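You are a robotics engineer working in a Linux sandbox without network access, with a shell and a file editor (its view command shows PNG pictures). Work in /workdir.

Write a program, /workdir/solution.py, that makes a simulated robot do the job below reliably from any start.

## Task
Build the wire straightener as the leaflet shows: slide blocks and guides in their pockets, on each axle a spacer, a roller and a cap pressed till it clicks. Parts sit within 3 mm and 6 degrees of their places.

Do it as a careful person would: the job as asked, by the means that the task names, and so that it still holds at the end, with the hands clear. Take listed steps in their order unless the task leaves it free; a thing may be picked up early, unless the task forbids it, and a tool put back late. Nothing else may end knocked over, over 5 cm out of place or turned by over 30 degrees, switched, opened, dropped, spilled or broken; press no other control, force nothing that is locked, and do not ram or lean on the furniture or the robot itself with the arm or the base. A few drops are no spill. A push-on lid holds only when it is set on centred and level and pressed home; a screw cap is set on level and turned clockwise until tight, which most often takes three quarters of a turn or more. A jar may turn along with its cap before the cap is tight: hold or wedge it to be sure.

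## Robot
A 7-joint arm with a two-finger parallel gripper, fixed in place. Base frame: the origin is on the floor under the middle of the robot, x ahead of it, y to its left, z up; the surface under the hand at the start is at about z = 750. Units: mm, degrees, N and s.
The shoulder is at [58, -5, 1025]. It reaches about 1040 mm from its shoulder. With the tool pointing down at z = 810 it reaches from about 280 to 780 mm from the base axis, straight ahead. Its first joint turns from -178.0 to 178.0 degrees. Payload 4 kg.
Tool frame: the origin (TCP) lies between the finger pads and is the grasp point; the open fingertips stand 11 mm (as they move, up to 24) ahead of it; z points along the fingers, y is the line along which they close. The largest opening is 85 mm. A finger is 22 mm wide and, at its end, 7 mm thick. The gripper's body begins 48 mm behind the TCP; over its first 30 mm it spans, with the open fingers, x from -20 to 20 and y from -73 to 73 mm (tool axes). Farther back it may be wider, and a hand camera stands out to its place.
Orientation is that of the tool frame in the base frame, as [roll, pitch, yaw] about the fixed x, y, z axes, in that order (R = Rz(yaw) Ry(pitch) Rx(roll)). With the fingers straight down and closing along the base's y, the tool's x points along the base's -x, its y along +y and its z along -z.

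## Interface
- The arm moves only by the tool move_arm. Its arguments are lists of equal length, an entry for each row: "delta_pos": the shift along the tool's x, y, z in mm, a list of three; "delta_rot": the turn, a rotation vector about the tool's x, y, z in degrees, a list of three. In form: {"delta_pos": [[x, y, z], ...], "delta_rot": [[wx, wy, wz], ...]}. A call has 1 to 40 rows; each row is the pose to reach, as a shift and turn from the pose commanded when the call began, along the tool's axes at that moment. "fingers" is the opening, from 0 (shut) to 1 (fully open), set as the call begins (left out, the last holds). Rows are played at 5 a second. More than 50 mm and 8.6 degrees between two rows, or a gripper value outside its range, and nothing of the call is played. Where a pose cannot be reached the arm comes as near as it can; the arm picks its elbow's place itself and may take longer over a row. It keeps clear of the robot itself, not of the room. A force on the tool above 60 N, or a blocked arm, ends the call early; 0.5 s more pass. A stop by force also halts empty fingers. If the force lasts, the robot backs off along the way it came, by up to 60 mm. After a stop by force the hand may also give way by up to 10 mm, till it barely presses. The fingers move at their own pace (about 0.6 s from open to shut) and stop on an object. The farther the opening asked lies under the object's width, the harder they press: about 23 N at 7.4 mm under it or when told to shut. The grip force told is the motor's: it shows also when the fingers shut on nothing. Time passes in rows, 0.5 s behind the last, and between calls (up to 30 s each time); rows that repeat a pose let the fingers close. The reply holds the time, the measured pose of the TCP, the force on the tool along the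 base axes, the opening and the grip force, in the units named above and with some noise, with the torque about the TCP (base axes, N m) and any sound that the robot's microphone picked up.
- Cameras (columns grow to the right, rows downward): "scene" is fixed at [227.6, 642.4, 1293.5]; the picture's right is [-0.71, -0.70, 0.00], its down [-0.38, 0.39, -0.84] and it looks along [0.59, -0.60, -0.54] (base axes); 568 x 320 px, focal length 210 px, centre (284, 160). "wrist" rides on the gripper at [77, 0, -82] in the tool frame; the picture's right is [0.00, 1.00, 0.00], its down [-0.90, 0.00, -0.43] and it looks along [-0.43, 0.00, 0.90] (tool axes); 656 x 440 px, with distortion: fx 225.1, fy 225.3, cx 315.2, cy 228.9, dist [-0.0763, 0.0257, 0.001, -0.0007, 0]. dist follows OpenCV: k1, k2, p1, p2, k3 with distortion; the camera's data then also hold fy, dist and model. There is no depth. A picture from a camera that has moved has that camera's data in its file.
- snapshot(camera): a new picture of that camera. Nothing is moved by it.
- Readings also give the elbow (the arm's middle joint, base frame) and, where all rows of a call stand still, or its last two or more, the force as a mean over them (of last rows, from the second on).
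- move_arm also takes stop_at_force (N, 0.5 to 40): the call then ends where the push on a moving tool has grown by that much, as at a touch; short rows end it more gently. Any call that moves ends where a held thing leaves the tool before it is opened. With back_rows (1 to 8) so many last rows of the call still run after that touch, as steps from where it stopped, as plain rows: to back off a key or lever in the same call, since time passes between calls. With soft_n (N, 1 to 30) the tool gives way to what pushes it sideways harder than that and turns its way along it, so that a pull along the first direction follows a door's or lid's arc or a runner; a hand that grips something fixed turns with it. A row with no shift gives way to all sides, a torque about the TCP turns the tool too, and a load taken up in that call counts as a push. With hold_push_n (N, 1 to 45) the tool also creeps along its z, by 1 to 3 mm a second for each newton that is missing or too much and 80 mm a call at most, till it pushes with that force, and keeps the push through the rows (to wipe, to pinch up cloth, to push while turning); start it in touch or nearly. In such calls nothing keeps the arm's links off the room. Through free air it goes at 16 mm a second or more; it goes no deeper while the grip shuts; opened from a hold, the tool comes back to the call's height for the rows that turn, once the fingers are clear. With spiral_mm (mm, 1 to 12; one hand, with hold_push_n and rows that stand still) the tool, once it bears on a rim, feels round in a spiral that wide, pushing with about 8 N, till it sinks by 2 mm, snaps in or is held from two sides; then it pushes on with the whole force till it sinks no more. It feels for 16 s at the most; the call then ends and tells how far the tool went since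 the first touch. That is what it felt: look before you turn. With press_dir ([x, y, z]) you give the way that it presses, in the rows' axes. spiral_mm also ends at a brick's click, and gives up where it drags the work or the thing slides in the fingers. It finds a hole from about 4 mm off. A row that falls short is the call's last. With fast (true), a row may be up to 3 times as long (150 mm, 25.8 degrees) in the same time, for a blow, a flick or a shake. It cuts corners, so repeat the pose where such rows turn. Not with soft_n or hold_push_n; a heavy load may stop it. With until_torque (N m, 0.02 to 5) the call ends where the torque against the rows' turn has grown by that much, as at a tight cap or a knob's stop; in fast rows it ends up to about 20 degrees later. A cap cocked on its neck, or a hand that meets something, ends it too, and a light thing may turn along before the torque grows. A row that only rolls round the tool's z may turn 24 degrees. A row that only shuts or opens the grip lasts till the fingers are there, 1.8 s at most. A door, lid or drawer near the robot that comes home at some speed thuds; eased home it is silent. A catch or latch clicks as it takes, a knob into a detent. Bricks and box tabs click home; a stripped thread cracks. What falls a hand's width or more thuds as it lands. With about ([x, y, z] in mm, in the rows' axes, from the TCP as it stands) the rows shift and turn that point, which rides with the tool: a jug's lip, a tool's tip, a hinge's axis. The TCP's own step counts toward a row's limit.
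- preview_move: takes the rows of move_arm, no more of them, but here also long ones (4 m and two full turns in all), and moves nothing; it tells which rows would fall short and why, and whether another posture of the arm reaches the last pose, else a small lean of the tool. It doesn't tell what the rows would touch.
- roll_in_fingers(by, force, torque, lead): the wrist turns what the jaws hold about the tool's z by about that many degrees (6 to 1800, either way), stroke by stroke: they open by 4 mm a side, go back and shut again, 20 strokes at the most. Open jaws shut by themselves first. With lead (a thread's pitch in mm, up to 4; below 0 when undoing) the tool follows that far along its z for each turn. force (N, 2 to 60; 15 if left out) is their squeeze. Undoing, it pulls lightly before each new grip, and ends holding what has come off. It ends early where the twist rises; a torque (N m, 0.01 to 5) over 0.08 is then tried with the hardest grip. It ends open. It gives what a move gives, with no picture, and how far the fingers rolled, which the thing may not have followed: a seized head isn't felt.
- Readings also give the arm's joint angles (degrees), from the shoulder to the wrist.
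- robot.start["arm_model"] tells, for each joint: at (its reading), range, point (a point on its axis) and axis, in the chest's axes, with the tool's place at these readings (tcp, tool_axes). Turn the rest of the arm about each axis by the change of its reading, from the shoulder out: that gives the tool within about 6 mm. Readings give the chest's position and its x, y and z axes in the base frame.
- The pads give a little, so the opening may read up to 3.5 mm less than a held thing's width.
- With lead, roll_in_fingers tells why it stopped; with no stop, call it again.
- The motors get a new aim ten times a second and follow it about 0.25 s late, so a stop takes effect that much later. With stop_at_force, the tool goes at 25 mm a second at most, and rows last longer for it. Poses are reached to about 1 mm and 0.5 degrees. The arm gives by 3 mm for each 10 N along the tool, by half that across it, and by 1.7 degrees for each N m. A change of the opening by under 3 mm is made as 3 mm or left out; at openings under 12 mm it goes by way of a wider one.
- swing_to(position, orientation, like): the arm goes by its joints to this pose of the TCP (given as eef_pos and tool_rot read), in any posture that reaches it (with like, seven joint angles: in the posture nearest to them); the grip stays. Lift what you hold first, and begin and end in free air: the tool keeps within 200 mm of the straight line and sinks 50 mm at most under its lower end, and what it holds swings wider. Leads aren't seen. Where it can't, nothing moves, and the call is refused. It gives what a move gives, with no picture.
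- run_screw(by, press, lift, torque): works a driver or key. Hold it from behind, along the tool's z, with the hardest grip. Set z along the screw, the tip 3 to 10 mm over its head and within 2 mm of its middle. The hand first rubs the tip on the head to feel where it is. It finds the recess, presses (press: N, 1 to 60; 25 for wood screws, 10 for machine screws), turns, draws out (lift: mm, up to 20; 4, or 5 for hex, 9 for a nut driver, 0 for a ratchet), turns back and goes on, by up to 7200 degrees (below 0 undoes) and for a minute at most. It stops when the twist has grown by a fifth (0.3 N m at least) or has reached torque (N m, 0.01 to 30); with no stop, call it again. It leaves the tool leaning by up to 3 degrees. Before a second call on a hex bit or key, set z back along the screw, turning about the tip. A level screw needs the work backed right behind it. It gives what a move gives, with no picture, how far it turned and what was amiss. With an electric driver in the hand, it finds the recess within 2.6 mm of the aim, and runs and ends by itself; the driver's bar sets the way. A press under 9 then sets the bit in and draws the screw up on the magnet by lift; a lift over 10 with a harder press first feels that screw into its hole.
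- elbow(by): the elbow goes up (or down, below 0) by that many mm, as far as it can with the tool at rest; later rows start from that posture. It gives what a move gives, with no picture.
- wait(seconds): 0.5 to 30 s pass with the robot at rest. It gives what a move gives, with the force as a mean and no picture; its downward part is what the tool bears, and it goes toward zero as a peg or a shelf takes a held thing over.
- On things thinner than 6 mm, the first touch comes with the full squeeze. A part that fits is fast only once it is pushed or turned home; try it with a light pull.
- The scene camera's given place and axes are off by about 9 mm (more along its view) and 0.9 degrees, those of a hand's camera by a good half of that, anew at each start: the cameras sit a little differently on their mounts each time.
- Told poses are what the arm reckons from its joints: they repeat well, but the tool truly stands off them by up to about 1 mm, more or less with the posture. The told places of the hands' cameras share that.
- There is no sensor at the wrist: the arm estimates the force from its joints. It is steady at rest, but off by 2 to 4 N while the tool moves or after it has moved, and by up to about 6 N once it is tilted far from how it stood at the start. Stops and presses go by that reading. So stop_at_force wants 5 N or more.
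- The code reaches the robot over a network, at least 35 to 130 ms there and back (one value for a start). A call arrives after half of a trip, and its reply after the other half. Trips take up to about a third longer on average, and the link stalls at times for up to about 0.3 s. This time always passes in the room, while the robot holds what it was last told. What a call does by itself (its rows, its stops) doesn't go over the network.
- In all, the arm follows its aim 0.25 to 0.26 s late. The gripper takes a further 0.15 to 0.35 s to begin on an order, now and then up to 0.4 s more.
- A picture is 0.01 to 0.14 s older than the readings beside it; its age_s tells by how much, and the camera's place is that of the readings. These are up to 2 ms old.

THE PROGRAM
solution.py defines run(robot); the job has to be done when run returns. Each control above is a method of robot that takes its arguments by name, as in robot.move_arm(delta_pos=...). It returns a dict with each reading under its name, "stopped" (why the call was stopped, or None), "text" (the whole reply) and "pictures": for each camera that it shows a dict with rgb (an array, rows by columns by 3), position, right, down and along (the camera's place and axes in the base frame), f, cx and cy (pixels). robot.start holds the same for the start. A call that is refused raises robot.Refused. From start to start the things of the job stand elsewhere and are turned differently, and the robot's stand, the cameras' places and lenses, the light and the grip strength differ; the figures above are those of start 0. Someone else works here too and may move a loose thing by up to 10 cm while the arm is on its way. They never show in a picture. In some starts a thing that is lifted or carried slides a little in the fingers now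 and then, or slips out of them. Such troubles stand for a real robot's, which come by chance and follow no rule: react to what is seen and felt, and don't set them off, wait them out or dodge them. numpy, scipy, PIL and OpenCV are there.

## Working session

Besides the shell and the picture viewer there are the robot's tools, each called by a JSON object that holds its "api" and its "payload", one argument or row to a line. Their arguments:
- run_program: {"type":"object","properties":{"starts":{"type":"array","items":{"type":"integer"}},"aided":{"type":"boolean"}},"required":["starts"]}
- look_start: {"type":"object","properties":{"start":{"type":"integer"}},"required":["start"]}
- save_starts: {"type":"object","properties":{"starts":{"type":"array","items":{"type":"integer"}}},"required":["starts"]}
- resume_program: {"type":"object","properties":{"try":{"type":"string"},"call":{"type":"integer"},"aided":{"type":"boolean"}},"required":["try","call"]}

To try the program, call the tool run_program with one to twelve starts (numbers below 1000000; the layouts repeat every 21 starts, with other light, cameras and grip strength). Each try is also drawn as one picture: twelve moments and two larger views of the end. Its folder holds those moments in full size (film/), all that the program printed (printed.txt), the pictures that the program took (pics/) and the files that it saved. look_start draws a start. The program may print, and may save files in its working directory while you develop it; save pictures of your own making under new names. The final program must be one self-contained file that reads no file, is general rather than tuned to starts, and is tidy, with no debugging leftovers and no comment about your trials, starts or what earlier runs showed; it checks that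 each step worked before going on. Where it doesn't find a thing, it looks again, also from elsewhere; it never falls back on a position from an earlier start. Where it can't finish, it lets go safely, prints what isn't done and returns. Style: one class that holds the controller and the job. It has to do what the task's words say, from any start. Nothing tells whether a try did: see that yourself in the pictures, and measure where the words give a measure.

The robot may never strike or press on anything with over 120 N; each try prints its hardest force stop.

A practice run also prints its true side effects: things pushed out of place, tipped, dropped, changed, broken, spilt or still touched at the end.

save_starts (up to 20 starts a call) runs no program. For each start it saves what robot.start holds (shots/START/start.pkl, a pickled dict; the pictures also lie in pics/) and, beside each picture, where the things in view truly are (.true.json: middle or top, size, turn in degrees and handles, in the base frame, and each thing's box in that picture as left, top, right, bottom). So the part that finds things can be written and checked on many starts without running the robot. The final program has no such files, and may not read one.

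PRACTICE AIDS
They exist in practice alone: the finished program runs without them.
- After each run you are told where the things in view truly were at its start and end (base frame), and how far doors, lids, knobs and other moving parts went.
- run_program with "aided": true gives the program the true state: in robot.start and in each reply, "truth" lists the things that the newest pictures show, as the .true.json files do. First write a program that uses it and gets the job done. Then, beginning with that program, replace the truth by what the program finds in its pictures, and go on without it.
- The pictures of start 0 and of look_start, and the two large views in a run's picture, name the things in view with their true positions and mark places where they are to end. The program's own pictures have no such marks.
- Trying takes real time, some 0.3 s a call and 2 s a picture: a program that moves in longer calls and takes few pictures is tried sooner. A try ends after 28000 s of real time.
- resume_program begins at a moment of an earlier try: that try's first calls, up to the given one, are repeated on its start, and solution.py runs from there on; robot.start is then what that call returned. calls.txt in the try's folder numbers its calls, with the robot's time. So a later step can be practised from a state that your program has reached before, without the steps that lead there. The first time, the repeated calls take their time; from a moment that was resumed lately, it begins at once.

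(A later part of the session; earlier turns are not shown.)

View /tmp/a.png

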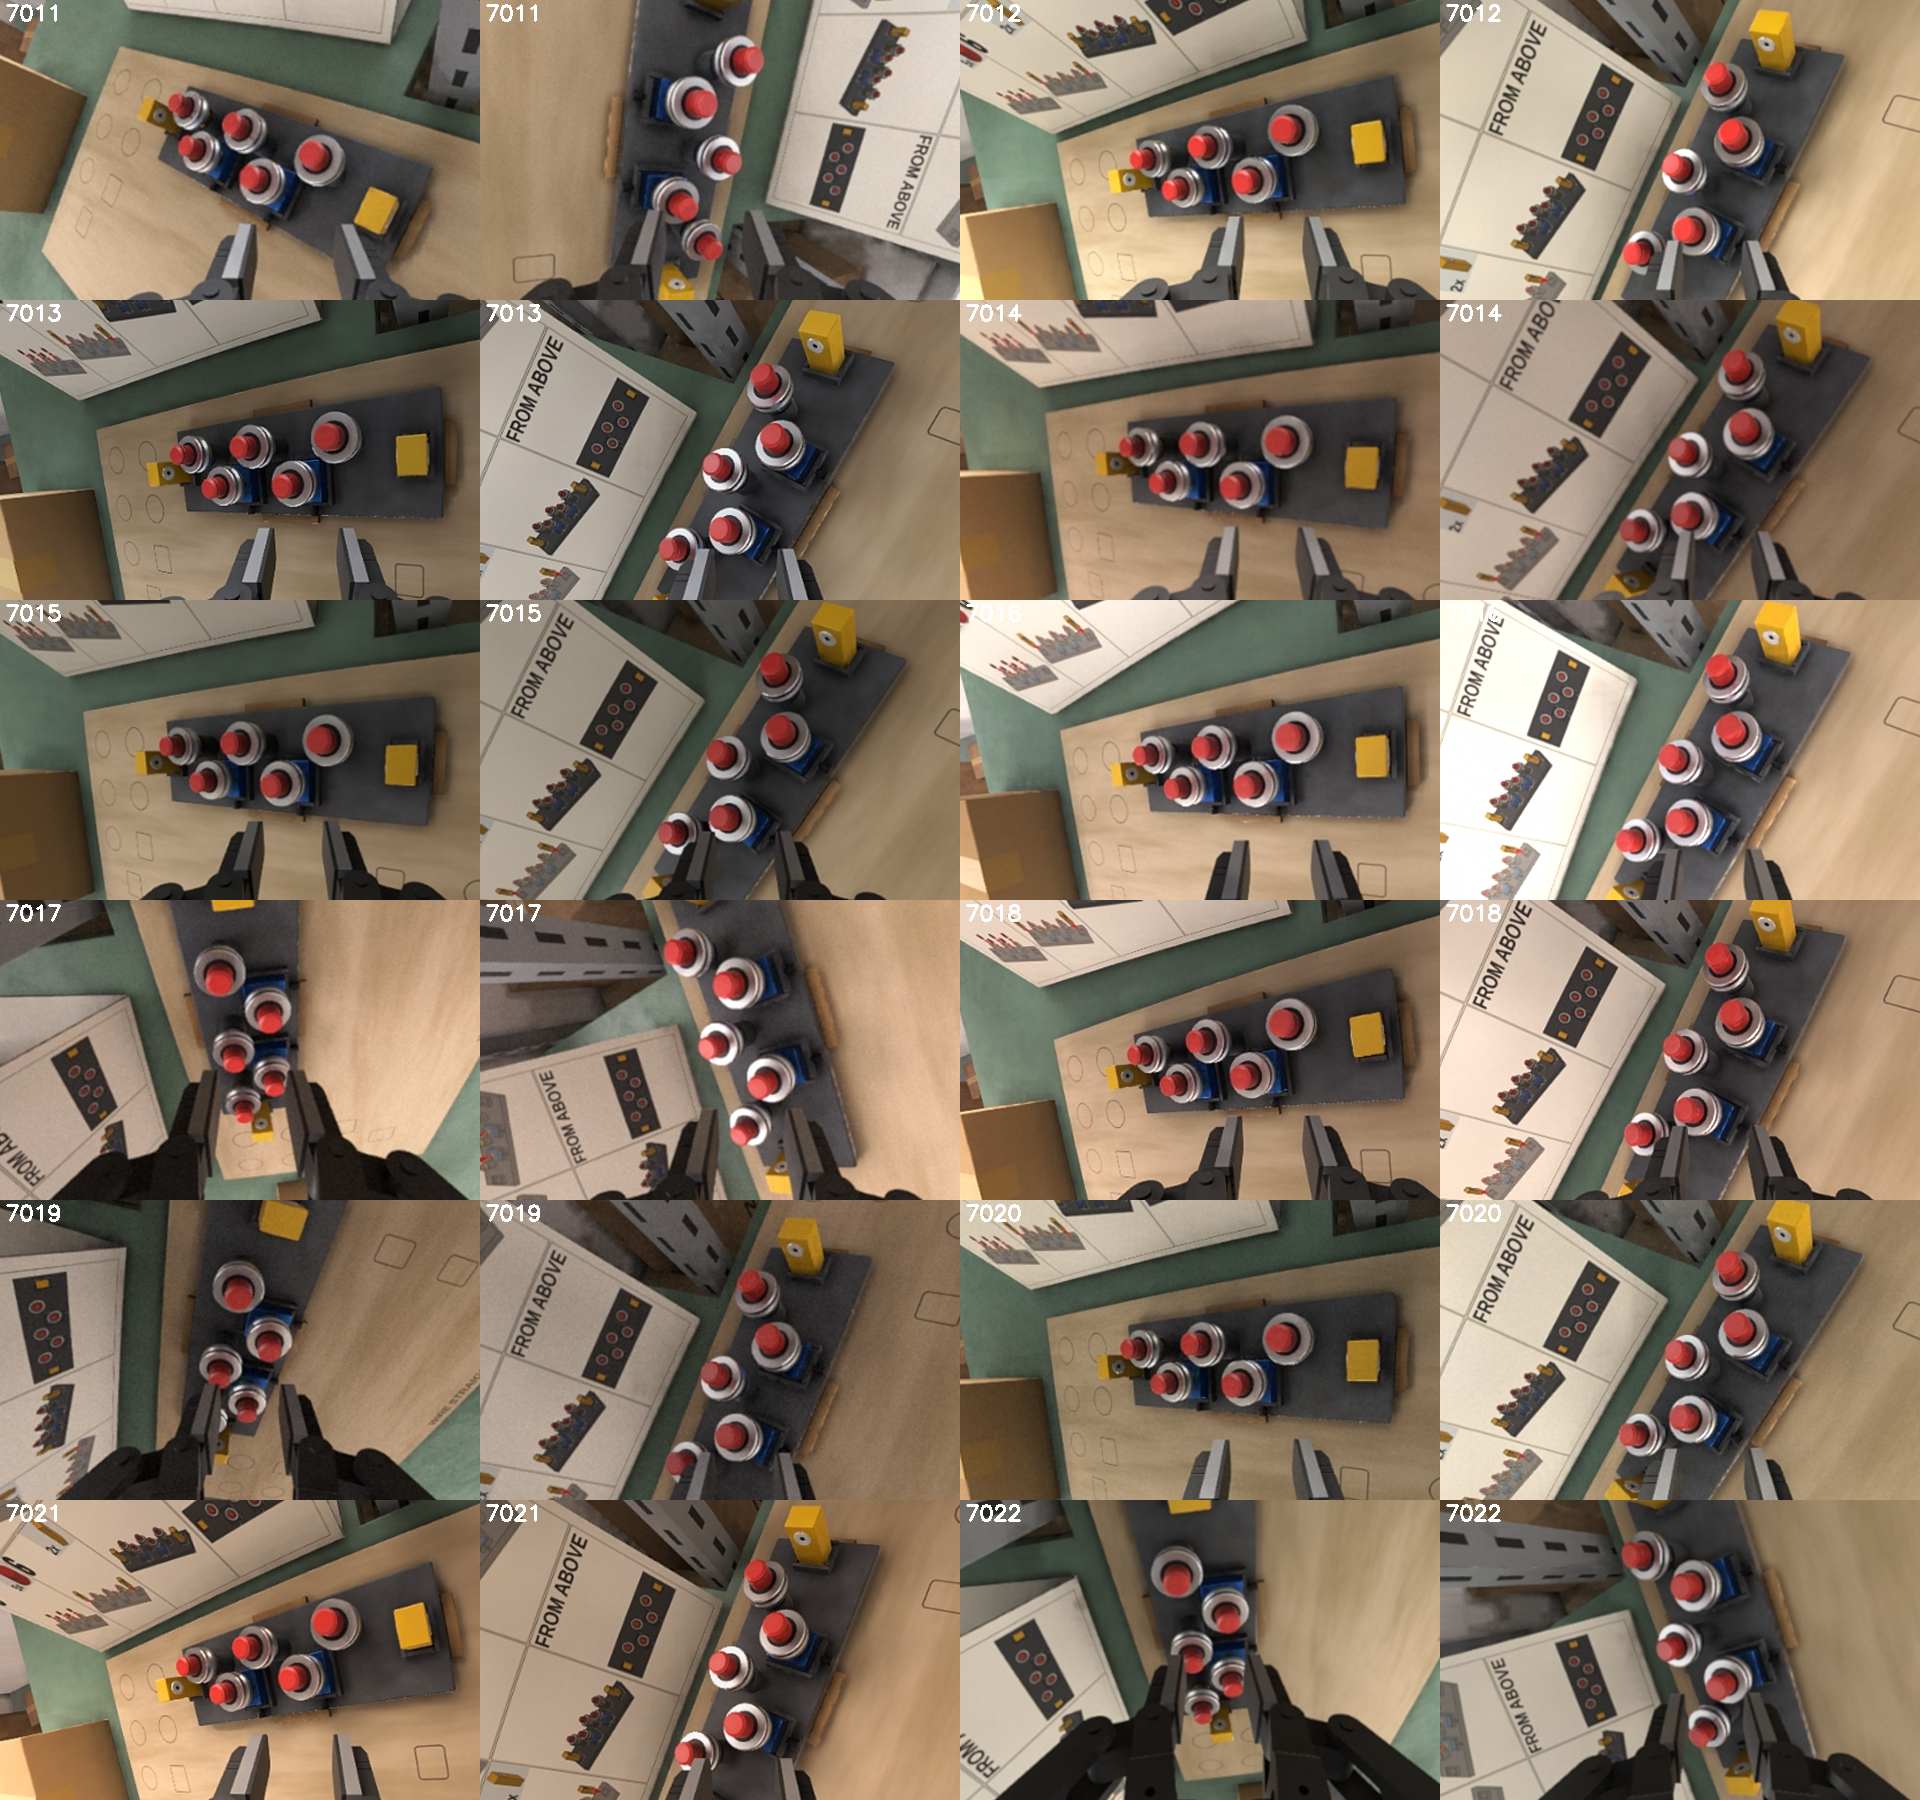

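View /workdir/runs/034_start7011/film.png

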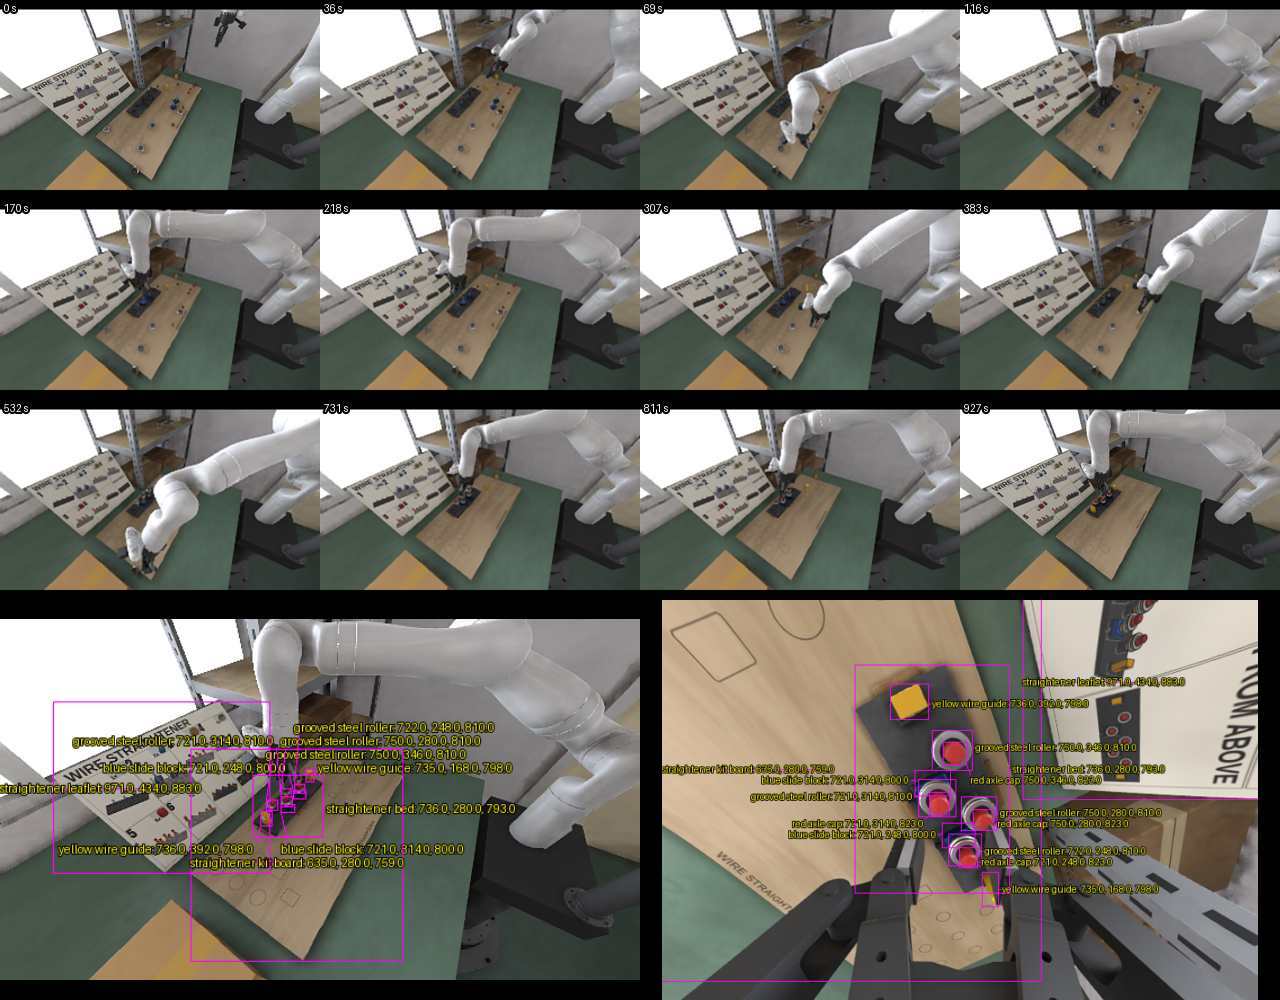

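{"api": "run_program", "payload": {
  "starts": [7023,7024,7025,7026,7027,7028,7029,7030,7031]
}}

```text
start 7023: the program ran to its end; ended at 925 s after 526 calls; force stops 0; side effects: none; picture: runs/035_start7023/film.png
truly, at the start (base frame, mm): blue slide block middle [549.0, 352.0, 786.0], turned -161.0 degrees; blue slide block middle [513.0, 488.0, 786.0], turned -155.0 degrees; yellow wire guide middle [500.0, 247.0, 784.0], turned -137.0 degrees; yellow wire guide middle [581.0, 270.0, 784.0], turned 73.0 degrees; brass spacer middle [601.0, -225.0, 755.0], turned -22.0 degrees; grooved steel roller middle [612.0, 390.0, 768.0], turned 168.0 degrees; brass spacer middle [617.0, 77.0, 767.0], turned 148.0 degrees; grooved steel roller middle [747.0, 351.0, 768.0], turned 147.0 degrees; brass spacer middle [650.0, -68.0, 767.0], turned 36.0 degrees; grooved steel roller middle [559.0, 414.0, 768.0], turned 89.0 degrees; brass spacer middle [747.0, -124.0, 767.0], turned -27.0 degrees; grooved steel roller middle [681.0, 522.0, 762.0], turned 139.0 degrees; brass spacer middle [693.0, 12.0, 767.0], turned 0.0 degrees; grooved steel roller middle [568.0, 169.0, 768.0], turned 35.0 degrees; red axle cap middle [731.0, 21.0, 768.0], turned -10.0 degrees; red axle cap middle [513.0, 119.0, 768.0], turned -78.0 degrees
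truly, at the end (base frame, mm): blue slide block middle [721.0, 213.0, 800.0], turned 90.0 degrees; blue slide block middle [721.0, 147.0, 800.0], turned 90.0 degrees; yellow wire guide middle [736.0, 292.0, 798.0], turned -90.0 degrees; yellow wire guide middle [736.0, 68.0, 798.0], turned 89.0 degrees; grooved steel roller middle [750.0, 114.0, 810.0], turned 137.0 degrees; grooved steel roller middle [722.0, 213.0, 810.0], turned -167.0 degrees; grooved steel roller middle [750.0, 180.0, 810.0], turned 46.0 degrees; grooved steel roller middle [722.0, 148.0, 810.0], turned 103.0 degrees; grooved steel roller middle [750.0, 246.0, 810.0], turned 55.0 degrees; red axle cap middle [721.0, 147.0, 823.0], turned 57.0 degrees; red axle cap middle [750.0, 114.0, 823.0], turned -34.0 degrees; red axle cap middle [750.0, 246.0, 823.0], turned -139.0 degrees; red axle cap middle [750.0, 180.0, 823.0], turned 170.0 degrees; red axle cap middle [721.0, 213.0, 823.0], turned 7.0 degrees; straightener bed middle [735.0, 180.0, 793.0], turned -90.0 degrees; straightener kit board middle [635.0, 180.0, 759.0], turned -90.0 degrees
setback: the spacer slipped in the fingers, or out of them
setback: a swing was cut short: the held thing left the tool; the commanded pose is now the measured one
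setback: the grip on the cap is wrong
the straightener is built

start 7024: the program ran to its end; ended at 1021 s after 549 calls; force stops 0; side effects: none; picture: runs/035_start7024/film.png
truly, at the start (base frame, mm): blue slide block middle [481.0, 173.0, 786.0], turned -81.0 degrees; blue slide block middle [516.0, 541.0, 763.0], turned -97.0 degrees; yellow wire guide middle [515.0, 13.0, 784.0], turned 151.0 degrees; yellow wire guide middle [798.0, -131.0, 784.0], turned -114.0 degrees; brass spacer middle [542.0, 162.0, 767.0], turned -137.0 degrees; grooved steel roller middle [658.0, 296.0, 768.0], turned 83.0 degrees; brass spacer middle [727.0, -174.0, 755.0], turned -85.0 degrees; grooved steel roller middle [487.0, 414.0, 768.0], turned 9.0 degrees; brass spacer middle [554.0, -189.0, 755.0], turned 116.0 degrees; grooved steel roller middle [664.0, 520.0, 763.0], turned 63.0 degrees; brass spacer middle [638.0, -147.0, 767.0], turned -125.0 degrees; grooved steel roller middle [534.0, 327.0, 768.0], turned -20.0 degrees; brass spacer middle [692.0, -113.0, 767.0], turned -93.0 degrees; grooved steel roller middle [469.0, 311.0, 768.0], turned -31.0 degrees; red axle cap middle [545.0, -70.0, 768.0], turned 116.0 degrees; red axle cap middle [775.0, -76.0, 768.0], turned -22.0 degrees
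truly, at the end (base frame, mm): blue slide block middle [721.0, 214.0, 800.0], turned -90.0 degrees; blue slide block middle [721.0, 147.0, 800.0], turned 90.0 degrees; yellow wire guide middle [736.0, 292.0, 798.0], turned 90.0 degrees; yellow wire guide middle [736.0, 68.0, 798.0], turned -90.0 degrees; grooved steel roller middle [721.0, 214.0, 810.0], turned 145.0 degrees; grooved steel roller middle [750.0, 114.0, 810.0], turned -31.0 degrees; grooved steel roller middle [721.0, 148.0, 810.0], turned 17.0 degrees; grooved steel roller middle [750.0, 180.0, 810.0], turned -17.0 degrees; grooved steel roller middle [750.0, 247.0, 810.0], turned -76.0 degrees; red axle cap middle [721.0, 214.0, 823.0], turned 115.0 degrees; red axle cap middle [721.0, 147.0, 823.0], turned 47.0 degrees; red axle cap middle [750.0, 114.0, 823.0], turned -158.0 degrees; red axle cap middle [750.0, 246.0, 823.0], turned 4.0 degrees; red axle cap middle [750.0, 180.0, 823.0], turned 78.0 degrees; straightener bed middle [735.0, 180.0, 793.0], turned -90.0 degrees; straightener kit board middle [635.0, 180.0, 759.0], turned -90.0 degrees
setback: the grip on the spacer is wrong
the straightener is built

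start 7025: the program ran to its end; ended at 1026 s after 561 calls; force stops 0; side effects: none; picture: runs/035_start7025/film.png
truly, at the start (base frame, mm): blue slide block middle [554.0, 170.0, 786.0], turned 111.0 degrees; blue slide block middle [590.0, 419.0, 786.0], turned 77.0 degrees; yellow wire guide middle [579.0, 248.0, 784.0], turned -4.0 degrees; yellow wire guide middle [640.0, -184.0, 758.0], turned 16.0 degrees; brass spacer middle [617.0, -259.0, 755.0], turned 154.0 degrees; grooved steel roller middle [611.0, 469.0, 768.0], turned -73.0 degrees; brass spacer middle [520.0, -135.0, 767.0], turned 130.0 degrees; grooved steel roller middle [571.0, 310.0, 768.0], turned -92.0 degrees; brass spacer middle [793.0, 25.0, 767.0], turned -72.0 degrees; grooved steel roller middle [501.0, 427.0, 768.0], turned -65.0 degrees; grooved steel roller middle [668.0, 362.0, 768.0], turned 104.0 degrees; brass spacer middle [739.0, -136.0, 767.0], turned -143.0 degrees; grooved steel roller middle [532.0, 509.0, 768.0], turned 23.0 degrees; red axle cap middle [658.0, -214.0, 756.0], turned 125.0 degrees; red axle cap middle [623.0, -4.0, 768.0], turned 96.0 degrees; red axle cap middle [823.0, -61.0, 756.0], turned -12.0 degrees
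truly, at the end (base frame, mm): blue slide block middle [721.0, 213.0, 800.0], turned 90.0 degrees; blue slide block middle [721.0, 147.0, 800.0], turned 90.0 degrees; yellow wire guide middle [736.0, 292.0, 798.0], turned -90.0 degrees; yellow wire guide middle [736.0, 68.0, 798.0], turned 90.0 degrees; grooved steel roller middle [722.0, 148.0, 810.0], turned -25.0 degrees; grooved steel roller middle [722.0, 214.0, 810.0], turned -24.0 degrees; grooved steel roller middle [750.0, 246.0, 810.0], turned -104.0 degrees; grooved steel roller middle [750.0, 114.0, 810.0], turned 82.0 degrees; grooved steel roller middle [750.0, 180.0, 810.0], turned -27.0 degrees; red axle cap middle [721.0, 213.0, 823.0], turned -164.0 degrees; red axle cap middle [750.0, 180.0, 823.0], turned 88.0 degrees; red axle cap middle [721.0, 147.0, 823.0], turned -113.0 degrees; red axle cap middle [750.0, 246.0, 823.0], turned -54.0 degrees; red axle cap middle [750.0, 114.0, 823.0], turned -130.0 degrees; straightener bed middle [736.0, 180.0, 793.0], turned -90.0 degrees; straightener kit board middle [635.0, 180.0, 759.0], turned -90.0 degrees
setback: the roller isn't where it was
the straightener is built

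start 7026: the program ran to its end; ended at 468 s after 289 calls; force stops 0; side effects: none; picture: runs/035_start7026/film.png
truly, at the start (base frame, mm): blue slide block middle [722.0, 478.0, 780.0], turned -129.0 degrees; blue slide block middle [503.0, 419.0, 786.0], turned -3.0 degrees; yellow wire guide middle [776.0, -161.0, 784.0], turned 140.0 degrees; yellow wire guide middle [728.0, -191.0, 784.0], turned -40.0 degrees; brass spacer middle [638.0, -161.0, 767.0], turned -18.0 degrees; grooved steel roller middle [645.0, 301.0, 768.0], turned 40.0 degrees; grooved steel roller middle [635.0, 424.0, 768.0], turned 38.0 degrees; brass spacer middle [581.0, -24.0, 767.0], turned 17.0 degrees; grooved steel roller middle [517.0, 470.0, 763.0], turned -171.0 degrees; brass spacer middle [740.0, -27.0, 767.0], turned 37.0 degrees; grooved steel roller middle [549.0, 216.0, 768.0], turned 176.0 degrees; brass spacer middle [627.0, -79.0, 767.0], turned 40.0 degrees; grooved steel roller middle [461.0, 315.0, 768.0], turned -129.0 degrees; red axle cap middle [752.0, -278.0, 756.0], turned 5.0 degrees; red axle cap middle [644.0, -239.0, 756.0], turned -80.0 degrees; red axle cap middle [701.0, -25.0, 768.0], turned 92.0 degrees
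truly, at the end (base frame, mm): blue slide block middle [721.0, 97.0, 800.0], turned -90.0 degrees; blue slide block middle [721.0, 163.0, 800.0], turned -90.0 degrees; yellow wire guide middle [776.0, -161.0, 784.0], turned 141.0 degrees; yellow wire guide middle [728.0, -191.0, 784.0], turned -40.0 degrees; grooved steel roller middle [645.0, 301.0, 768.0], turned 40.0 degrees; brass spacer middle [803.0, 108.0, 767.0], turned -81.0 degrees; grooved steel roller middle [635.0, 424.0, 768.0], turned 38.0 degrees; brass spacer middle [750.0, 196.0, 799.0], turned 66.0 degrees; grooved steel roller middle [517.0, 470.0, 763.0], turned -171.0 degrees; grooved steel roller middle [549.0, 216.0, 768.0], turned 176.0 degrees; brass spacer middle [750.0, 130.0, 799.0], turned 14.0 degrees; grooved steel roller middle [461.0, 315.0, 768.0], turned -129.0 degrees; red axle cap middle [464.0, 84.0, 768.0], turned 104.0 degrees; straightener bed middle [735.0, 130.0, 793.0], turned -90.0 degrees; straightener kit board middle [635.0, 130.0, 759.0], turned -90.0 degrees; straightener leaflet middle [938.0, 326.0, 883.0], turned -89.0 degrees
setback: there is no way there
setback: there is no way there
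setback: there is no way there
setback: there is no way there
setback: there is no way there
setback: there is no way there
setback: there is no way there
setback: there is no way there
setback: there is no way there
setback: there is no way there
setback: there is no way there
setback: there is no way there
setback: there is no way there
setback: there is no way there
setback: there is no way there
setback: there is no way there
setback: there is no way there
setback: there is no way there
setback: there is no way there
setback: there is no way there
setback: there is no way there
setback: there is no way there
setback: there is no way there
setback: there is no way there
setback: there is no way there
setback: there is no way there
setback: there is no way there
setback: there is no way there
setback: there is no way there
setback: there is no way there
setback: there is no way there
setback: there is no way there
setback: there is no way there
setback: there is no way there
setback: there is no way there
setback: there is no way there
setback: there is no way there
setback: there is no way there
setback: there is no way there
setback: there is no way there
setback: there is no way there
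setback: there is no way there
setback: there is no way there
setback: there is no way there
setback: there is no way there
not done: the spacer at [-14.0, -33.0], the roller at [14.0, 66.0], the roller at [14.0, 0.0], the roller at [14.0, -66.0], the roller at [-14.0, 33.0], the roller at [-14.0, -33.0], the cap at [14.0, 66.0], the cap at [14.0, 0.0], the cap at [14.0, -66.0], the cap at [-14.0, 33.0], the cap at [-14.0, -33.0], the guide at [0.0, 112.0], the guide at [0.0, -112.0]

start 7027: the program ran to its end; ended at 811 s after 472 calls; force stops 0; side effects: none; picture: runs/035_start7027/film.png
truly, at the start (base frame, mm): blue slide block middle [619.0, 344.0, 786.0], turned -93.0 degrees; blue slide block middle [465.0, 305.0, 786.0], turned 93.0 degrees; yellow wire guide middle [631.0, 54.0, 784.0], turned -91.0 degrees; yellow wire guide middle [702.0, -22.0, 784.0], turned 23.0 degrees; grooved steel roller middle [485.0, 429.0, 768.0], turned 68.0 degrees; brass spacer middle [719.0, 120.0, 767.0], turned -116.0 degrees; grooved steel roller middle [605.0, 406.0, 768.0], turned -102.0 degrees; grooved steel roller middle [664.0, 619.0, 763.0], turned -37.0 degrees; grooved steel roller middle [487.0, 541.0, 768.0], turned -123.0 degrees; brass spacer middle [515.0, 175.0, 767.0], turned 22.0 degrees; grooved steel roller middle [712.0, 476.0, 768.0], turned 17.0 degrees; red axle cap middle [498.0, 69.0, 768.0], turned -61.0 degrees; red axle cap middle [552.0, 179.0, 768.0], turned -132.0 degrees; red axle cap middle [546.0, 42.0, 768.0], turned 109.0 degrees; red axle cap middle [731.0, -135.0, 756.0], turned -20.0 degrees; straightener kit board middle [635.0, 280.0, 759.0], turned -90.0 degrees
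truly, at the end (base frame, mm): blue slide block middle [722.0, 248.0, 800.0], turned -90.0 degrees; blue slide block middle [721.0, 314.0, 800.0], turned 90.0 degrees; yellow wire guide middle [736.0, 392.0, 798.0], turned -90.0 degrees; yellow wire guide middle [736.0, 169.0, 798.0], turned 90.0 degrees; grooved steel roller middle [751.0, 346.0, 810.0], turned 38.0 degrees; grooved steel roller middle [750.0, 214.0, 810.0], turned -134.0 degrees; grooved steel roller middle [722.0, 248.0, 810.0], turned 95.0 degrees; grooved steel roller middle [750.0, 281.0, 810.0], turned 174.0 degrees; grooved steel roller middle [722.0, 314.0, 810.0], turned 64.0 degrees; red axle cap middle [750.0, 346.0, 823.0], turned -98.0 degrees; red axle cap middle [721.0, 314.0, 823.0], turned -104.0 degrees; red axle cap middle [750.0, 214.0, 823.0], turned 55.0 degrees; red axle cap middle [750.0, 280.0, 823.0], turned 170.0 degrees; red axle cap middle [722.0, 248.0, 823.0], turned 30.0 degrees; straightener bed middle [736.0, 280.0, 793.0], turned -90.0 degrees; straightener kit board middle [635.0, 280.0, 759.0], turned -90.0 degrees
the straightener is built

start 7028: the program ran to its end; ended at 851 s after 474 calls; force stops 0; side effects: none; picture: runs/035_start7028/film.png
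truly, at the start (base frame, mm): blue slide block middle [543.0, 248.0, 786.0], turned 141.0 degrees; blue slide block middle [478.0, 319.0, 786.0], turned 10.0 degrees; yellow wire guide middle [536.0, 373.0, 784.0], turned 16.0 degrees; yellow wire guide middle [463.0, 230.0, 784.0], turned 84.0 degrees; brass spacer middle [604.0, -155.0, 759.0], turned 0.0 degrees; grooved steel roller middle [602.0, 285.0, 768.0], turned -81.0 degrees; brass spacer middle [663.0, -63.0, 767.0], turned -59.0 degrees; grooved steel roller middle [455.0, 409.0, 765.0], turned 67.0 degrees; grooved steel roller middle [636.0, 335.0, 768.0], turned 100.0 degrees; brass spacer middle [505.0, -103.0, 767.0], turned 42.0 degrees; grooved steel roller middle [605.0, 460.0, 768.0], turned 168.0 degrees; brass spacer middle [654.0, 67.0, 767.0], turned -158.0 degrees; grooved steel roller middle [516.0, 488.0, 768.0], turned -38.0 degrees; red axle cap middle [471.0, 72.0, 768.0], turned 64.0 degrees; red axle cap middle [468.0, 21.0, 768.0], turned 94.0 degrees; red axle cap middle [603.0, -243.0, 756.0], turned 155.0 degrees
truly, at the end (base frame, mm): blue slide block middle [721.0, 147.0, 800.0], turned 90.0 degrees; blue slide block middle [721.0, 214.0, 800.0], turned -90.0 degrees; yellow wire guide middle [736.0, 68.0, 798.0], turned -90.0 degrees; yellow wire guide middle [736.0, 292.0, 798.0], turned 90.0 degrees; grooved steel roller middle [750.0, 246.0, 810.0], turned -106.0 degrees; grooved steel roller middle [722.0, 147.0, 810.0], turned -120.0 degrees; grooved steel roller middle [750.0, 114.0, 810.0], turned 78.0 degrees; grooved steel roller middle [722.0, 214.0, 810.0], turned -163.0 degrees; grooved steel roller middle [750.0, 181.0, 810.0], turned -95.0 degrees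; red axle cap middle [750.0, 246.0, 823.0], turned 18.0 degrees; red axle cap middle [750.0, 114.0, 823.0], turned 70.0 degrees; red axle cap middle [721.0, 147.0, 823.0], turned -146.0 degrees; red axle cap middle [750.0, 180.0, 823.0], turned -70.0 degrees; red axle cap middle [721.0, 214.0, 823.0], turned -57.0 degrees; straightener bed middle [736.0, 180.0, 793.0], turned -90.0 degrees; straightener kit board middle [635.0, 180.0, 759.0], turned -90.0 degrees
the straightener is built

start 7029: the program ran to its end; ended at 866 s after 488 calls; force stops 0; side effects: none; picture: runs/035_start7029/film.png
truly, at the start (base frame, mm): blue slide block middle [544.0, 264.0, 786.0], turned 47.0 degrees; blue slide block middle [561.0, 169.0, 786.0], turned -79.0 degrees; yellow wire guide middle [629.0, -74.0, 784.0], turned 88.0 degrees; yellow wire guide middle [507.0, -16.0, 784.0], turned 37.0 degrees; brass spacer middle [746.0, -27.0, 767.0], turned 176.0 degrees; grooved steel roller middle [598.0, 349.0, 768.0], turned -40.0 degrees; brass spacer middle [630.0, -278.0, 755.0], turned 160.0 degrees; grooved steel roller middle [794.0, 494.0, 756.0], turned -156.0 degrees; brass spacer middle [465.0, -231.0, 755.0], turned 63.0 degrees; grooved steel roller middle [468.0, 329.0, 768.0], turned 165.0 degrees; brass spacer middle [651.0, -138.0, 767.0], turned 71.0 degrees; grooved steel roller middle [581.0, 447.0, 768.0], turned 110.0 degrees; brass spacer middle [649.0, 56.0, 767.0], turned -176.0 degrees; grooved steel roller middle [487.0, 204.0, 768.0], turned -114.0 degrees; red axle cap middle [595.0, -70.0, 768.0], turned 26.0 degrees; red axle cap middle [646.0, -227.0, 756.0], turned -134.0 degrees
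truly, at the end (base frame, mm): blue slide block middle [721.0, 97.0, 800.0], turned 90.0 degrees; blue slide block middle [721.0, 163.0, 800.0], turned -90.0 degrees; yellow wire guide middle [736.0, 18.0, 798.0], turned 90.0 degrees; yellow wire guide middle [736.0, 242.0, 798.0], turned 90.0 degrees; grooved steel roller middle [750.0, 64.0, 810.0], turned -66.0 degrees; grooved steel roller middle [722.0, 97.0, 810.0], turned -119.0 degrees; grooved steel roller middle [750.0, 196.0, 810.0], turned 174.0 degrees; grooved steel roller middle [721.0, 163.0, 810.0], turned 148.0 degrees; grooved steel roller middle [750.0, 130.0, 810.0], turned -159.0 degrees; red axle cap middle [750.0, 64.0, 823.0], turned 33.0 degrees; red axle cap middle [721.0, 97.0, 823.0], turned 120.0 degrees; red axle cap middle [721.0, 163.0, 823.0], turned -126.0 degrees; red axle cap middle [750.0, 196.0, 823.0], turned 0.0 degrees; red axle cap middle [750.0, 130.0, 823.0], turned 156.0 degrees; straightener bed middle [735.0, 130.0, 793.0], turned -90.0 degrees; straightener kit board middle [635.0, 130.0, 759.0], turned -90.0 degrees
the straightener is built

start 7030: the program ran to its end; ended at 997 s after 538 calls; force stops 0; side effects: none; picture: runs/035_start7030/film.png
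truly, at the start (base frame, mm): blue slide block middle [505.0, 411.0, 786.0], turned 168.0 degrees; blue slide block middle [489.0, 472.0, 786.0], turned -22.0 degrees; yellow wire guide middle [635.0, 242.0, 784.0], turned -136.0 degrees; yellow wire guide middle [660.0, -127.0, 784.0], turned 154.0 degrees; brass spacer middle [525.0, -75.0, 767.0], turned 132.0 degrees; grooved steel roller middle [630.0, 350.0, 768.0], turned -26.0 degrees; brass spacer middle [507.0, -37.0, 767.0], turned -32.0 degrees; grooved steel roller middle [562.0, 531.0, 756.0], turned 59.0 degrees; brass spacer middle [748.0, -195.0, 755.0], turned 22.0 degrees; grooved steel roller middle [782.0, 404.0, 768.0], turned -108.0 degrees; brass spacer middle [706.0, -126.0, 767.0], turned 99.0 degrees; grooved steel roller middle [529.0, 316.0, 768.0], turned -59.0 degrees; brass spacer middle [487.0, -84.0, 767.0], turned -107.0 degrees; grooved steel roller middle [546.0, 252.0, 768.0], turned -105.0 degrees; red axle cap middle [749.0, -129.0, 768.0], turned 35.0 degrees; red axle cap middle [480.0, 165.0, 768.0], turned 84.0 degrees
truly, at the end (base frame, mm): blue slide block middle [722.0, 148.0, 800.0], turned 90.0 degrees; blue slide block middle [722.0, 214.0, 800.0], turned -90.0 degrees; yellow wire guide middle [736.0, 69.0, 798.0], turned -90.0 degrees; yellow wire guide middle [736.0, 293.0, 798.0], turned 90.0 degrees; grooved steel roller middle [721.0, 148.0, 810.0], turned 87.0 degrees; grooved steel roller middle [750.0, 180.0, 810.0], turned -1.0 degrees; grooved steel roller middle [750.0, 114.0, 810.0], turned -130.0 degrees; grooved steel roller middle [750.0, 246.0, 810.0], turned -75.0 degrees; grooved steel roller middle [721.0, 214.0, 810.0], turned -36.0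 degrees; red axle cap middle [722.0, 148.0, 823.0], turned -118.0 degrees; red axle cap middle [750.0, 114.0, 823.0], turned 68.0 degrees; red axle cap middle [722.0, 214.0, 823.0], turned 123.0 degrees; red axle cap middle [750.0, 180.0, 823.0], turned 116.0 degrees; red axle cap middle [750.0, 246.0, 823.0], turned 35.0 degrees; straightener bed middle [736.0, 180.0, 793.0], turned -90.0 degrees; straightener kit board middle [635.0, 180.0, 759.0], turned -90.0 degrees
setback: the spacer slipped in the fingers, or out of them
setback: a swing was cut short: the held thing left the tool; the commanded pose is now the measured one
setback: the roller slipped in the fingers, or out of them
setback: there is no way to fetch the guide
the straightener is built

start 7031: the program ran to its end; ended at 902 s after 489 calls; force stops 0; side effects: none; picture: runs/035_start7031/film.png
truly, at the start (base frame, mm): blue slide block middle [574.0, 443.0, 786.0], turned 56.0 degrees; yellow wire guide middle [589.0, 155.0, 784.0], turned -36.0 degrees; yellow wire guide middle [630.0, -119.0, 772.0], turned -70.0 degrees; brass spacer middle [617.0, -39.0, 767.0], turned 103.0 degrees; grooved steel roller middle [499.0, 484.0, 768.0], turned 47.0 degrees; grooved steel roller middle [511.0, 545.0, 768.0], turned -99.0 degrees; brass spacer middle [673.0, -95.0, 767.0], turned -21.0 degrees; grooved steel roller middle [475.0, 408.0, 768.0], turned 134.0 degrees; brass spacer middle [512.0, 119.0, 767.0], turned -141.0 degrees; grooved steel roller middle [543.0, 306.0, 768.0], turned 47.0 degrees; brass spacer middle [689.0, -55.0, 767.0], turned -136.0 degrees; grooved steel roller middle [764.0, 468.0, 768.0], turned -47.0 degrees; red axle cap middle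 [802.0, 75.0, 768.0], turned -85.0 degrees; red axle cap middle [431.0, 201.0, 758.0], turned -135.0 degrees; red axle cap middle [653.0, 354.0, 768.0], turned -138.0 degrees; red axle cap middle [516.0, 164.0, 768.0], turned -88.0 degrees
truly, at the end (base frame, mm): blue slide block middle [721.0, 198.0, 800.0], turned 90.0 degrees; blue slide block middle [721.0, 263.0, 800.0], turned 90.0 degrees; yellow wire guide middle [736.0, 342.0, 798.0], turned -90.0 degrees; yellow wire guide middle [735.0, 118.0, 798.0], turned -90.0 degrees; grooved steel roller middle [750.0, 164.0, 810.0], turned -7.0 degrees; grooved steel roller middle [722.0, 264.0, 810.0], turned -86.0 degrees; grooved steel roller middle [750.0, 296.0, 810.0], turned 108.0 degrees; grooved steel roller middle [750.0, 230.0, 810.0], turned 37.0 degrees; grooved steel roller middle [721.0, 198.0, 810.0], turned 2.0 degrees; red axle cap middle [721.0, 263.0, 823.0], turned -110.0 degrees; red axle cap middle [721.0, 198.0, 823.0], turned -86.0 degrees; red axle cap middle [750.0, 230.0, 823.0], turned 124.0 degrees; red axle cap middle [750.0, 164.0, 823.0], turned -159.0 degrees; red axle cap middle [750.0, 296.0, 823.0], turned -130.0 degrees; straightener bed middle [735.0, 230.0, 793.0], turned -90.0 degrees; straightener kit board middle [635.0, 230.0, 759.0], turned -90.0 degrees
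the straightener is built
```

View /workdir/runs/035_start7026/film.png

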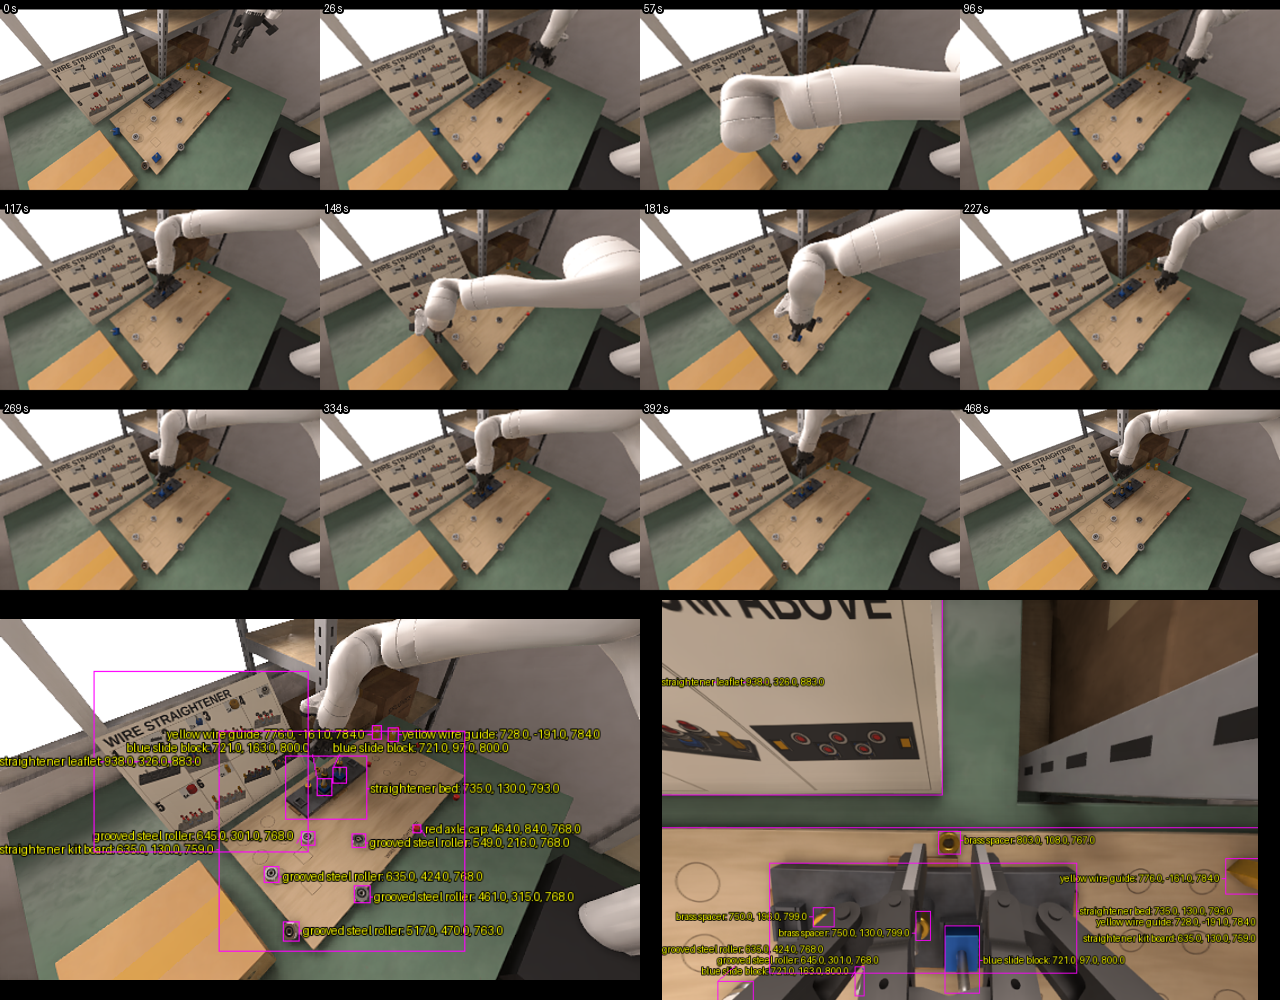

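```bash
cd /workdir; tail -n 125 runs/035_start7026/calls.txt | awk '{printf "%s %s %s; ", $1,$2,substr($4,1,4)}'; echo; grep -n -B22 -A22 "no way there" runs/031_start2133/log.txt | cut -c1-230 | head -70
```

```text
165 299.1 move; 166 302.7 move; 167 304.6 move; 168 306.2 move; 169 306.2 snap; 170 308.7 move; 171 310.3 swin; 172 310.4 snap; 173 312.2 move; 174 313.9 move; 175 314.9 move; 176 316.6 move; 177 318.0 move; 178 320.1 swin; 179 322.4 swin; 180 323.5 move; 181 323.6 snap; 182 324.6 move; 183 325.6 move; 184 328.1 move; 185 331.6 move; 186 333.5 move; 187 335.1 move; 188 335.1 snap; 189 337.1 move; 190 338.1 swin; 191 340.1 swin; 192 340.1 snap; 193 341.9 move; 194 343.7 move; 195 345.4 move; 196 347.0 move; 197 348.4 move; 198 350.4 move; 199 351.9 move; 200 352.9 move; 201 354.4 move; 202 355.5 move; 203 356.9 move; 204 357.9 move; 205 359.4 move; 206 360.4 move; 207 361.9 move; 208 362.8 move; 209 364.3 move; 210 365.3 move; 211 366.8 move; 212 367.8 move; 213 369.2 move; 214 370.3 move; 215 371.8 move; 216 372.8 move; 217 374.3 move; 218 375.2 move; 219 376.8 move; 220 377.7 move; 221 379.2 move; 222 380.1 move; 223 381.6 move; 224 382.5 move; 225 384.0 move; 226 384.9 move; 227 386.4 move; 228 387.3 move; 229 388.8 move; 230 389.8 move; 231 391.2 move; 232 392.1 move; 233 393.6 move; 234 394.5 move; 235 396.0 move; 236 397.0 move; 237 398.4 move; 238 399.4 move; 239 400.8 move; 240 401.8 move; 241 403.2 move; 242 404.2 move; 243 405.6 move; 244 406.6 move; 245 408.1 move; 246 409.0 move; 247 410.5 move; 248 411.4 move; 249 412.9 move; 250 413.8 move; 251 415.3 move; 252 416.3 move; 253 417.8 move; 254 418.7 move; 255 420.2 move; 256 421.2 move; 257 422.7 move; 258 423.6 move; 259 425.1 move; 260 426.1 move; 261 427.6 move; 262 428.5 move; 263 430.0 move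; 264 431.0 move; 265 432.5 move; 266 433.4 move; 267 434.9 move; 268 435.9 move; 269 437.4 move; 270 438.4 move; 271 439.8 move; 272 440.8 move; 273 442.2 move; 274 443.1 move; 275 444.6 move; 276 445.6 move; 277 447.2 move; 278 448.1 move; 279 449.6 move; 280 450.5 move; 281 452.0 move; 282 452.9 move; 283 454.4 move; 284 455.4 move; 285 456.8 move; 286 457.8 move; 287 464.6 move; 288 466.3 move; 289 467.9 move; 
239-        #194 move_arm [ 1.9 -1.1  2.8] {'stop_at_force': 8} -> [726.7 165.2 855.8] F[-0.6 -1.3 -1. ] w17.7  
240- 324.9 r354 #194 p44   > feel_home 
241-        #195 move_arm [-1.  -0.  10.5] {'stop_at_force': 8} -> [726.8 165.  844.9] F[ 0.3 -0.4 -0.9] w17.7  
242-        #196 move_arm [-3.1 -0.1 32.5] {'stop_at_force': 8} -> [725.9 165.  820.1] F[-0.4  0.   1.1] w17.7 stopped in row 14: the force on the tool changed by as much as was ask 
243- 330.8 r362 #196 p44   < feel_home True
244-        #197 move_arm [0. 0. 0.] {'fingers': 0.3729411764705882} -> [726.7 165.3 820.2] F[-0.4 -0.2  0.4] w31.6  
245-        #198 move_arm [  4.2   0.1 -44.8] {} -> [726.7 165.  865.1] F[-0.6 -0.7 -1. ] w31.6  
246- 334.1 r365 #199 p45   > note_seated 
247- 334.1 r365 #199 p45    fit bed n1 d[ 0.  -0.   0.1] r[ 0.   0.  -0.1] m0.08
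248- 334.1 r365 #199 p45    fit spacer n1 d[-3.7  0.1  0. ] r[ 0.  0. -0.] m0.32
249- 334.1 r365 #199 p45 > step [{kind=spacer at=[-14. -33.] filled=False tries=0 misses=0 presses=0}]
250- 334.1 r365 #199 p45  > plan_fitting 
251- 334.1 r365 #199 p45  < plan_fitting {start=<[803.3 107.5 766.5] z[  0   0 100] yaw-91> goal=<[721.   96.1 798.1] z[  0   0 100] yaw-90> tool=<[ 2.2  0.  23.7] z[-34   0 -94] yaw90> width=18.00 extras=[14, 14]}
252- 334.1 r365 #199 p45  > pick 
253-        #200 move_arm [0. 0. 0.] {'fingers': 0.3764705882352941} -> [726.6 165.  865. ] F[-0.6 -0.8 -1. ] w31.6  
254- 339.0 r368 #203 p46   fit spacer n1 d[-0.8  0.3 -0. ] r[0. 0. 0.] m0.22
255-        #204 move_arm [-9.7 -2.  23. ] {'stop_at_force': 10} -> [799.9 110.1 810.6] F[ 0.2 -1.5  0.4] w31.6  
256-        #205 move_arm [-6.6  0.8 19.3] {'stop_at_force': 8} -> [800.2 108.4 790.1] F[-0.1 -1.2 -0.2] w31.6  
257-        #206 move_arm [ 0.1 -0.8 -0. ] {'stop_at_force': 8} -> [799.8 109.4 789.9] F[ 0.2 -1.5  0.2] w31.6  
258-        #207 move_arm [0. 0. 0.] {'fingers': 0.0} -> [799.8 109.3 790. ] F[-0.2 -1.5  0.4] w17.7  
259-        #208 move_arm [ 15.1  -0.1 -42.5] {} -> [800.5 109.9 835.3] F[-0.8 -1.5 -1. ] w17.7  
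260- 347.0 r373 #208 p46  > insert 
261: 347.0 r373 #208 p46   ! insert: there is no way there
262: 347.0 r373 #208 p46  ! step: there is no way there
263- 347.0 r373 #208 p46 > recover 
264-        #209 move_arm [0. 0. 0.] {'fingers': 0.0} -> [800.3 109.8 835. ] F[-0.7 -1.5 -0.9] w17.7  
265-        #210 move_arm [ 21.8  -0.1 -61.6] {} -> [799.9 109.8 900.7] F[-0.6 -1.2 -0.3] w17.7  
266- 350.4 r375 #210 p46  > put_aside 
267- 350.4 r375 #210 p46   > set_down 
268-        #212 move_arm [-11.1  -0.4  31.5] {'stop_at_force': 10} -> [572.9  87.2 801.7] F[-0.7 -2.3 -0.2] w17.7  
269-        #213 move_arm [-4.4 -0.2 14.2] {'stop_at_force': 6} -> [574.   87.3 790. ] F[-0.4 -1.4  0.4] w17.7 stopped in row 11: the force on the tool changed by as much as was ask 
270-        #214 move_arm [0. 0. 0.] {'fingers': 0.32588235294117646} -> [574.   87.3 790. ] F[-0.2 -1.4 -0.1] w27.5  
271-        #215 move_arm [ 15.   -0.1 -42.4] {} -> [574.1  87.  834.8] F[-1.8 -1.6 -1.7] w27.5  
272- 361.9 r384 #215 p46 > step [{kind=spacer at=[-14. -33.] filled=False tries=1 misses=0 presses=0}]
273- 361.9 r384 #215 p46  > examine [{kind=spacer pose=<[574.8  84.3 766.4] z[  0   0 100] yaw-130> misfit=0.00 sure=False examined=False}]
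274- 368.3 r388 #219 p48  < examine {kind=spacer pose=<[575.9  84.6 766.4] z[  0   0 100] yaw93> score=0.19 tilt=0 examined=True misfit=0.14 sure=True}
275- 368.3 r388 #219 p48  > plan_fitting 
276- 368.3 r388 #219 p48  < plan_fitting {start=<[575.9  84.6 766.4] z[  0   0 100] yaw-107> goal=<[721.   96.1 798.1] z[  0   0 100] yaw-80> tool=<[ 1.9  0.  21.9] z[  -9    0 -100] yaw90> width=18.00 extras=[14, 14]}
277- 368.3 r388 #219 p48  > pick 
278-        #220 move_arm [0. 0. 0.] {'fingers': 0.3764705882352941} -> [561.3 123.8 833.4] F[-2.3 -1.4 -1.8] w32.5  
279- 378.3 r393 #223 p49   fit spacer n1 d[ 0.1 -0.  -0. ] r[-0.  0. -0.] m0.13
280-        #224 move_arm [-1.6 -1.4 25.3] {'stop_at_force': 10} -> [574.4  86.5 808.6] F[ 0.4 -1.9 -0.7] w32.5  
281-        #225 move_arm [-1.6  0.1 20.2] {'stop_at_force': 8} -> [574.5  86.2 788. ] F[-0.5 -1.6  0.8] w32.5  
282-        #226 move_arm [0. 0. 0.] {'fingers': 0.0} -> [574.5  86.2 787.9] F[-0.3 -1.2  0.8] w17.1  
283-        #227 move_arm [  4.    0.  -44.7] {} -> [575.4  86.3 833.7] F[ 1.2 -0.1 -0.1] w17.1  
284- 385.2 r396 #227 p49  > insert 
```

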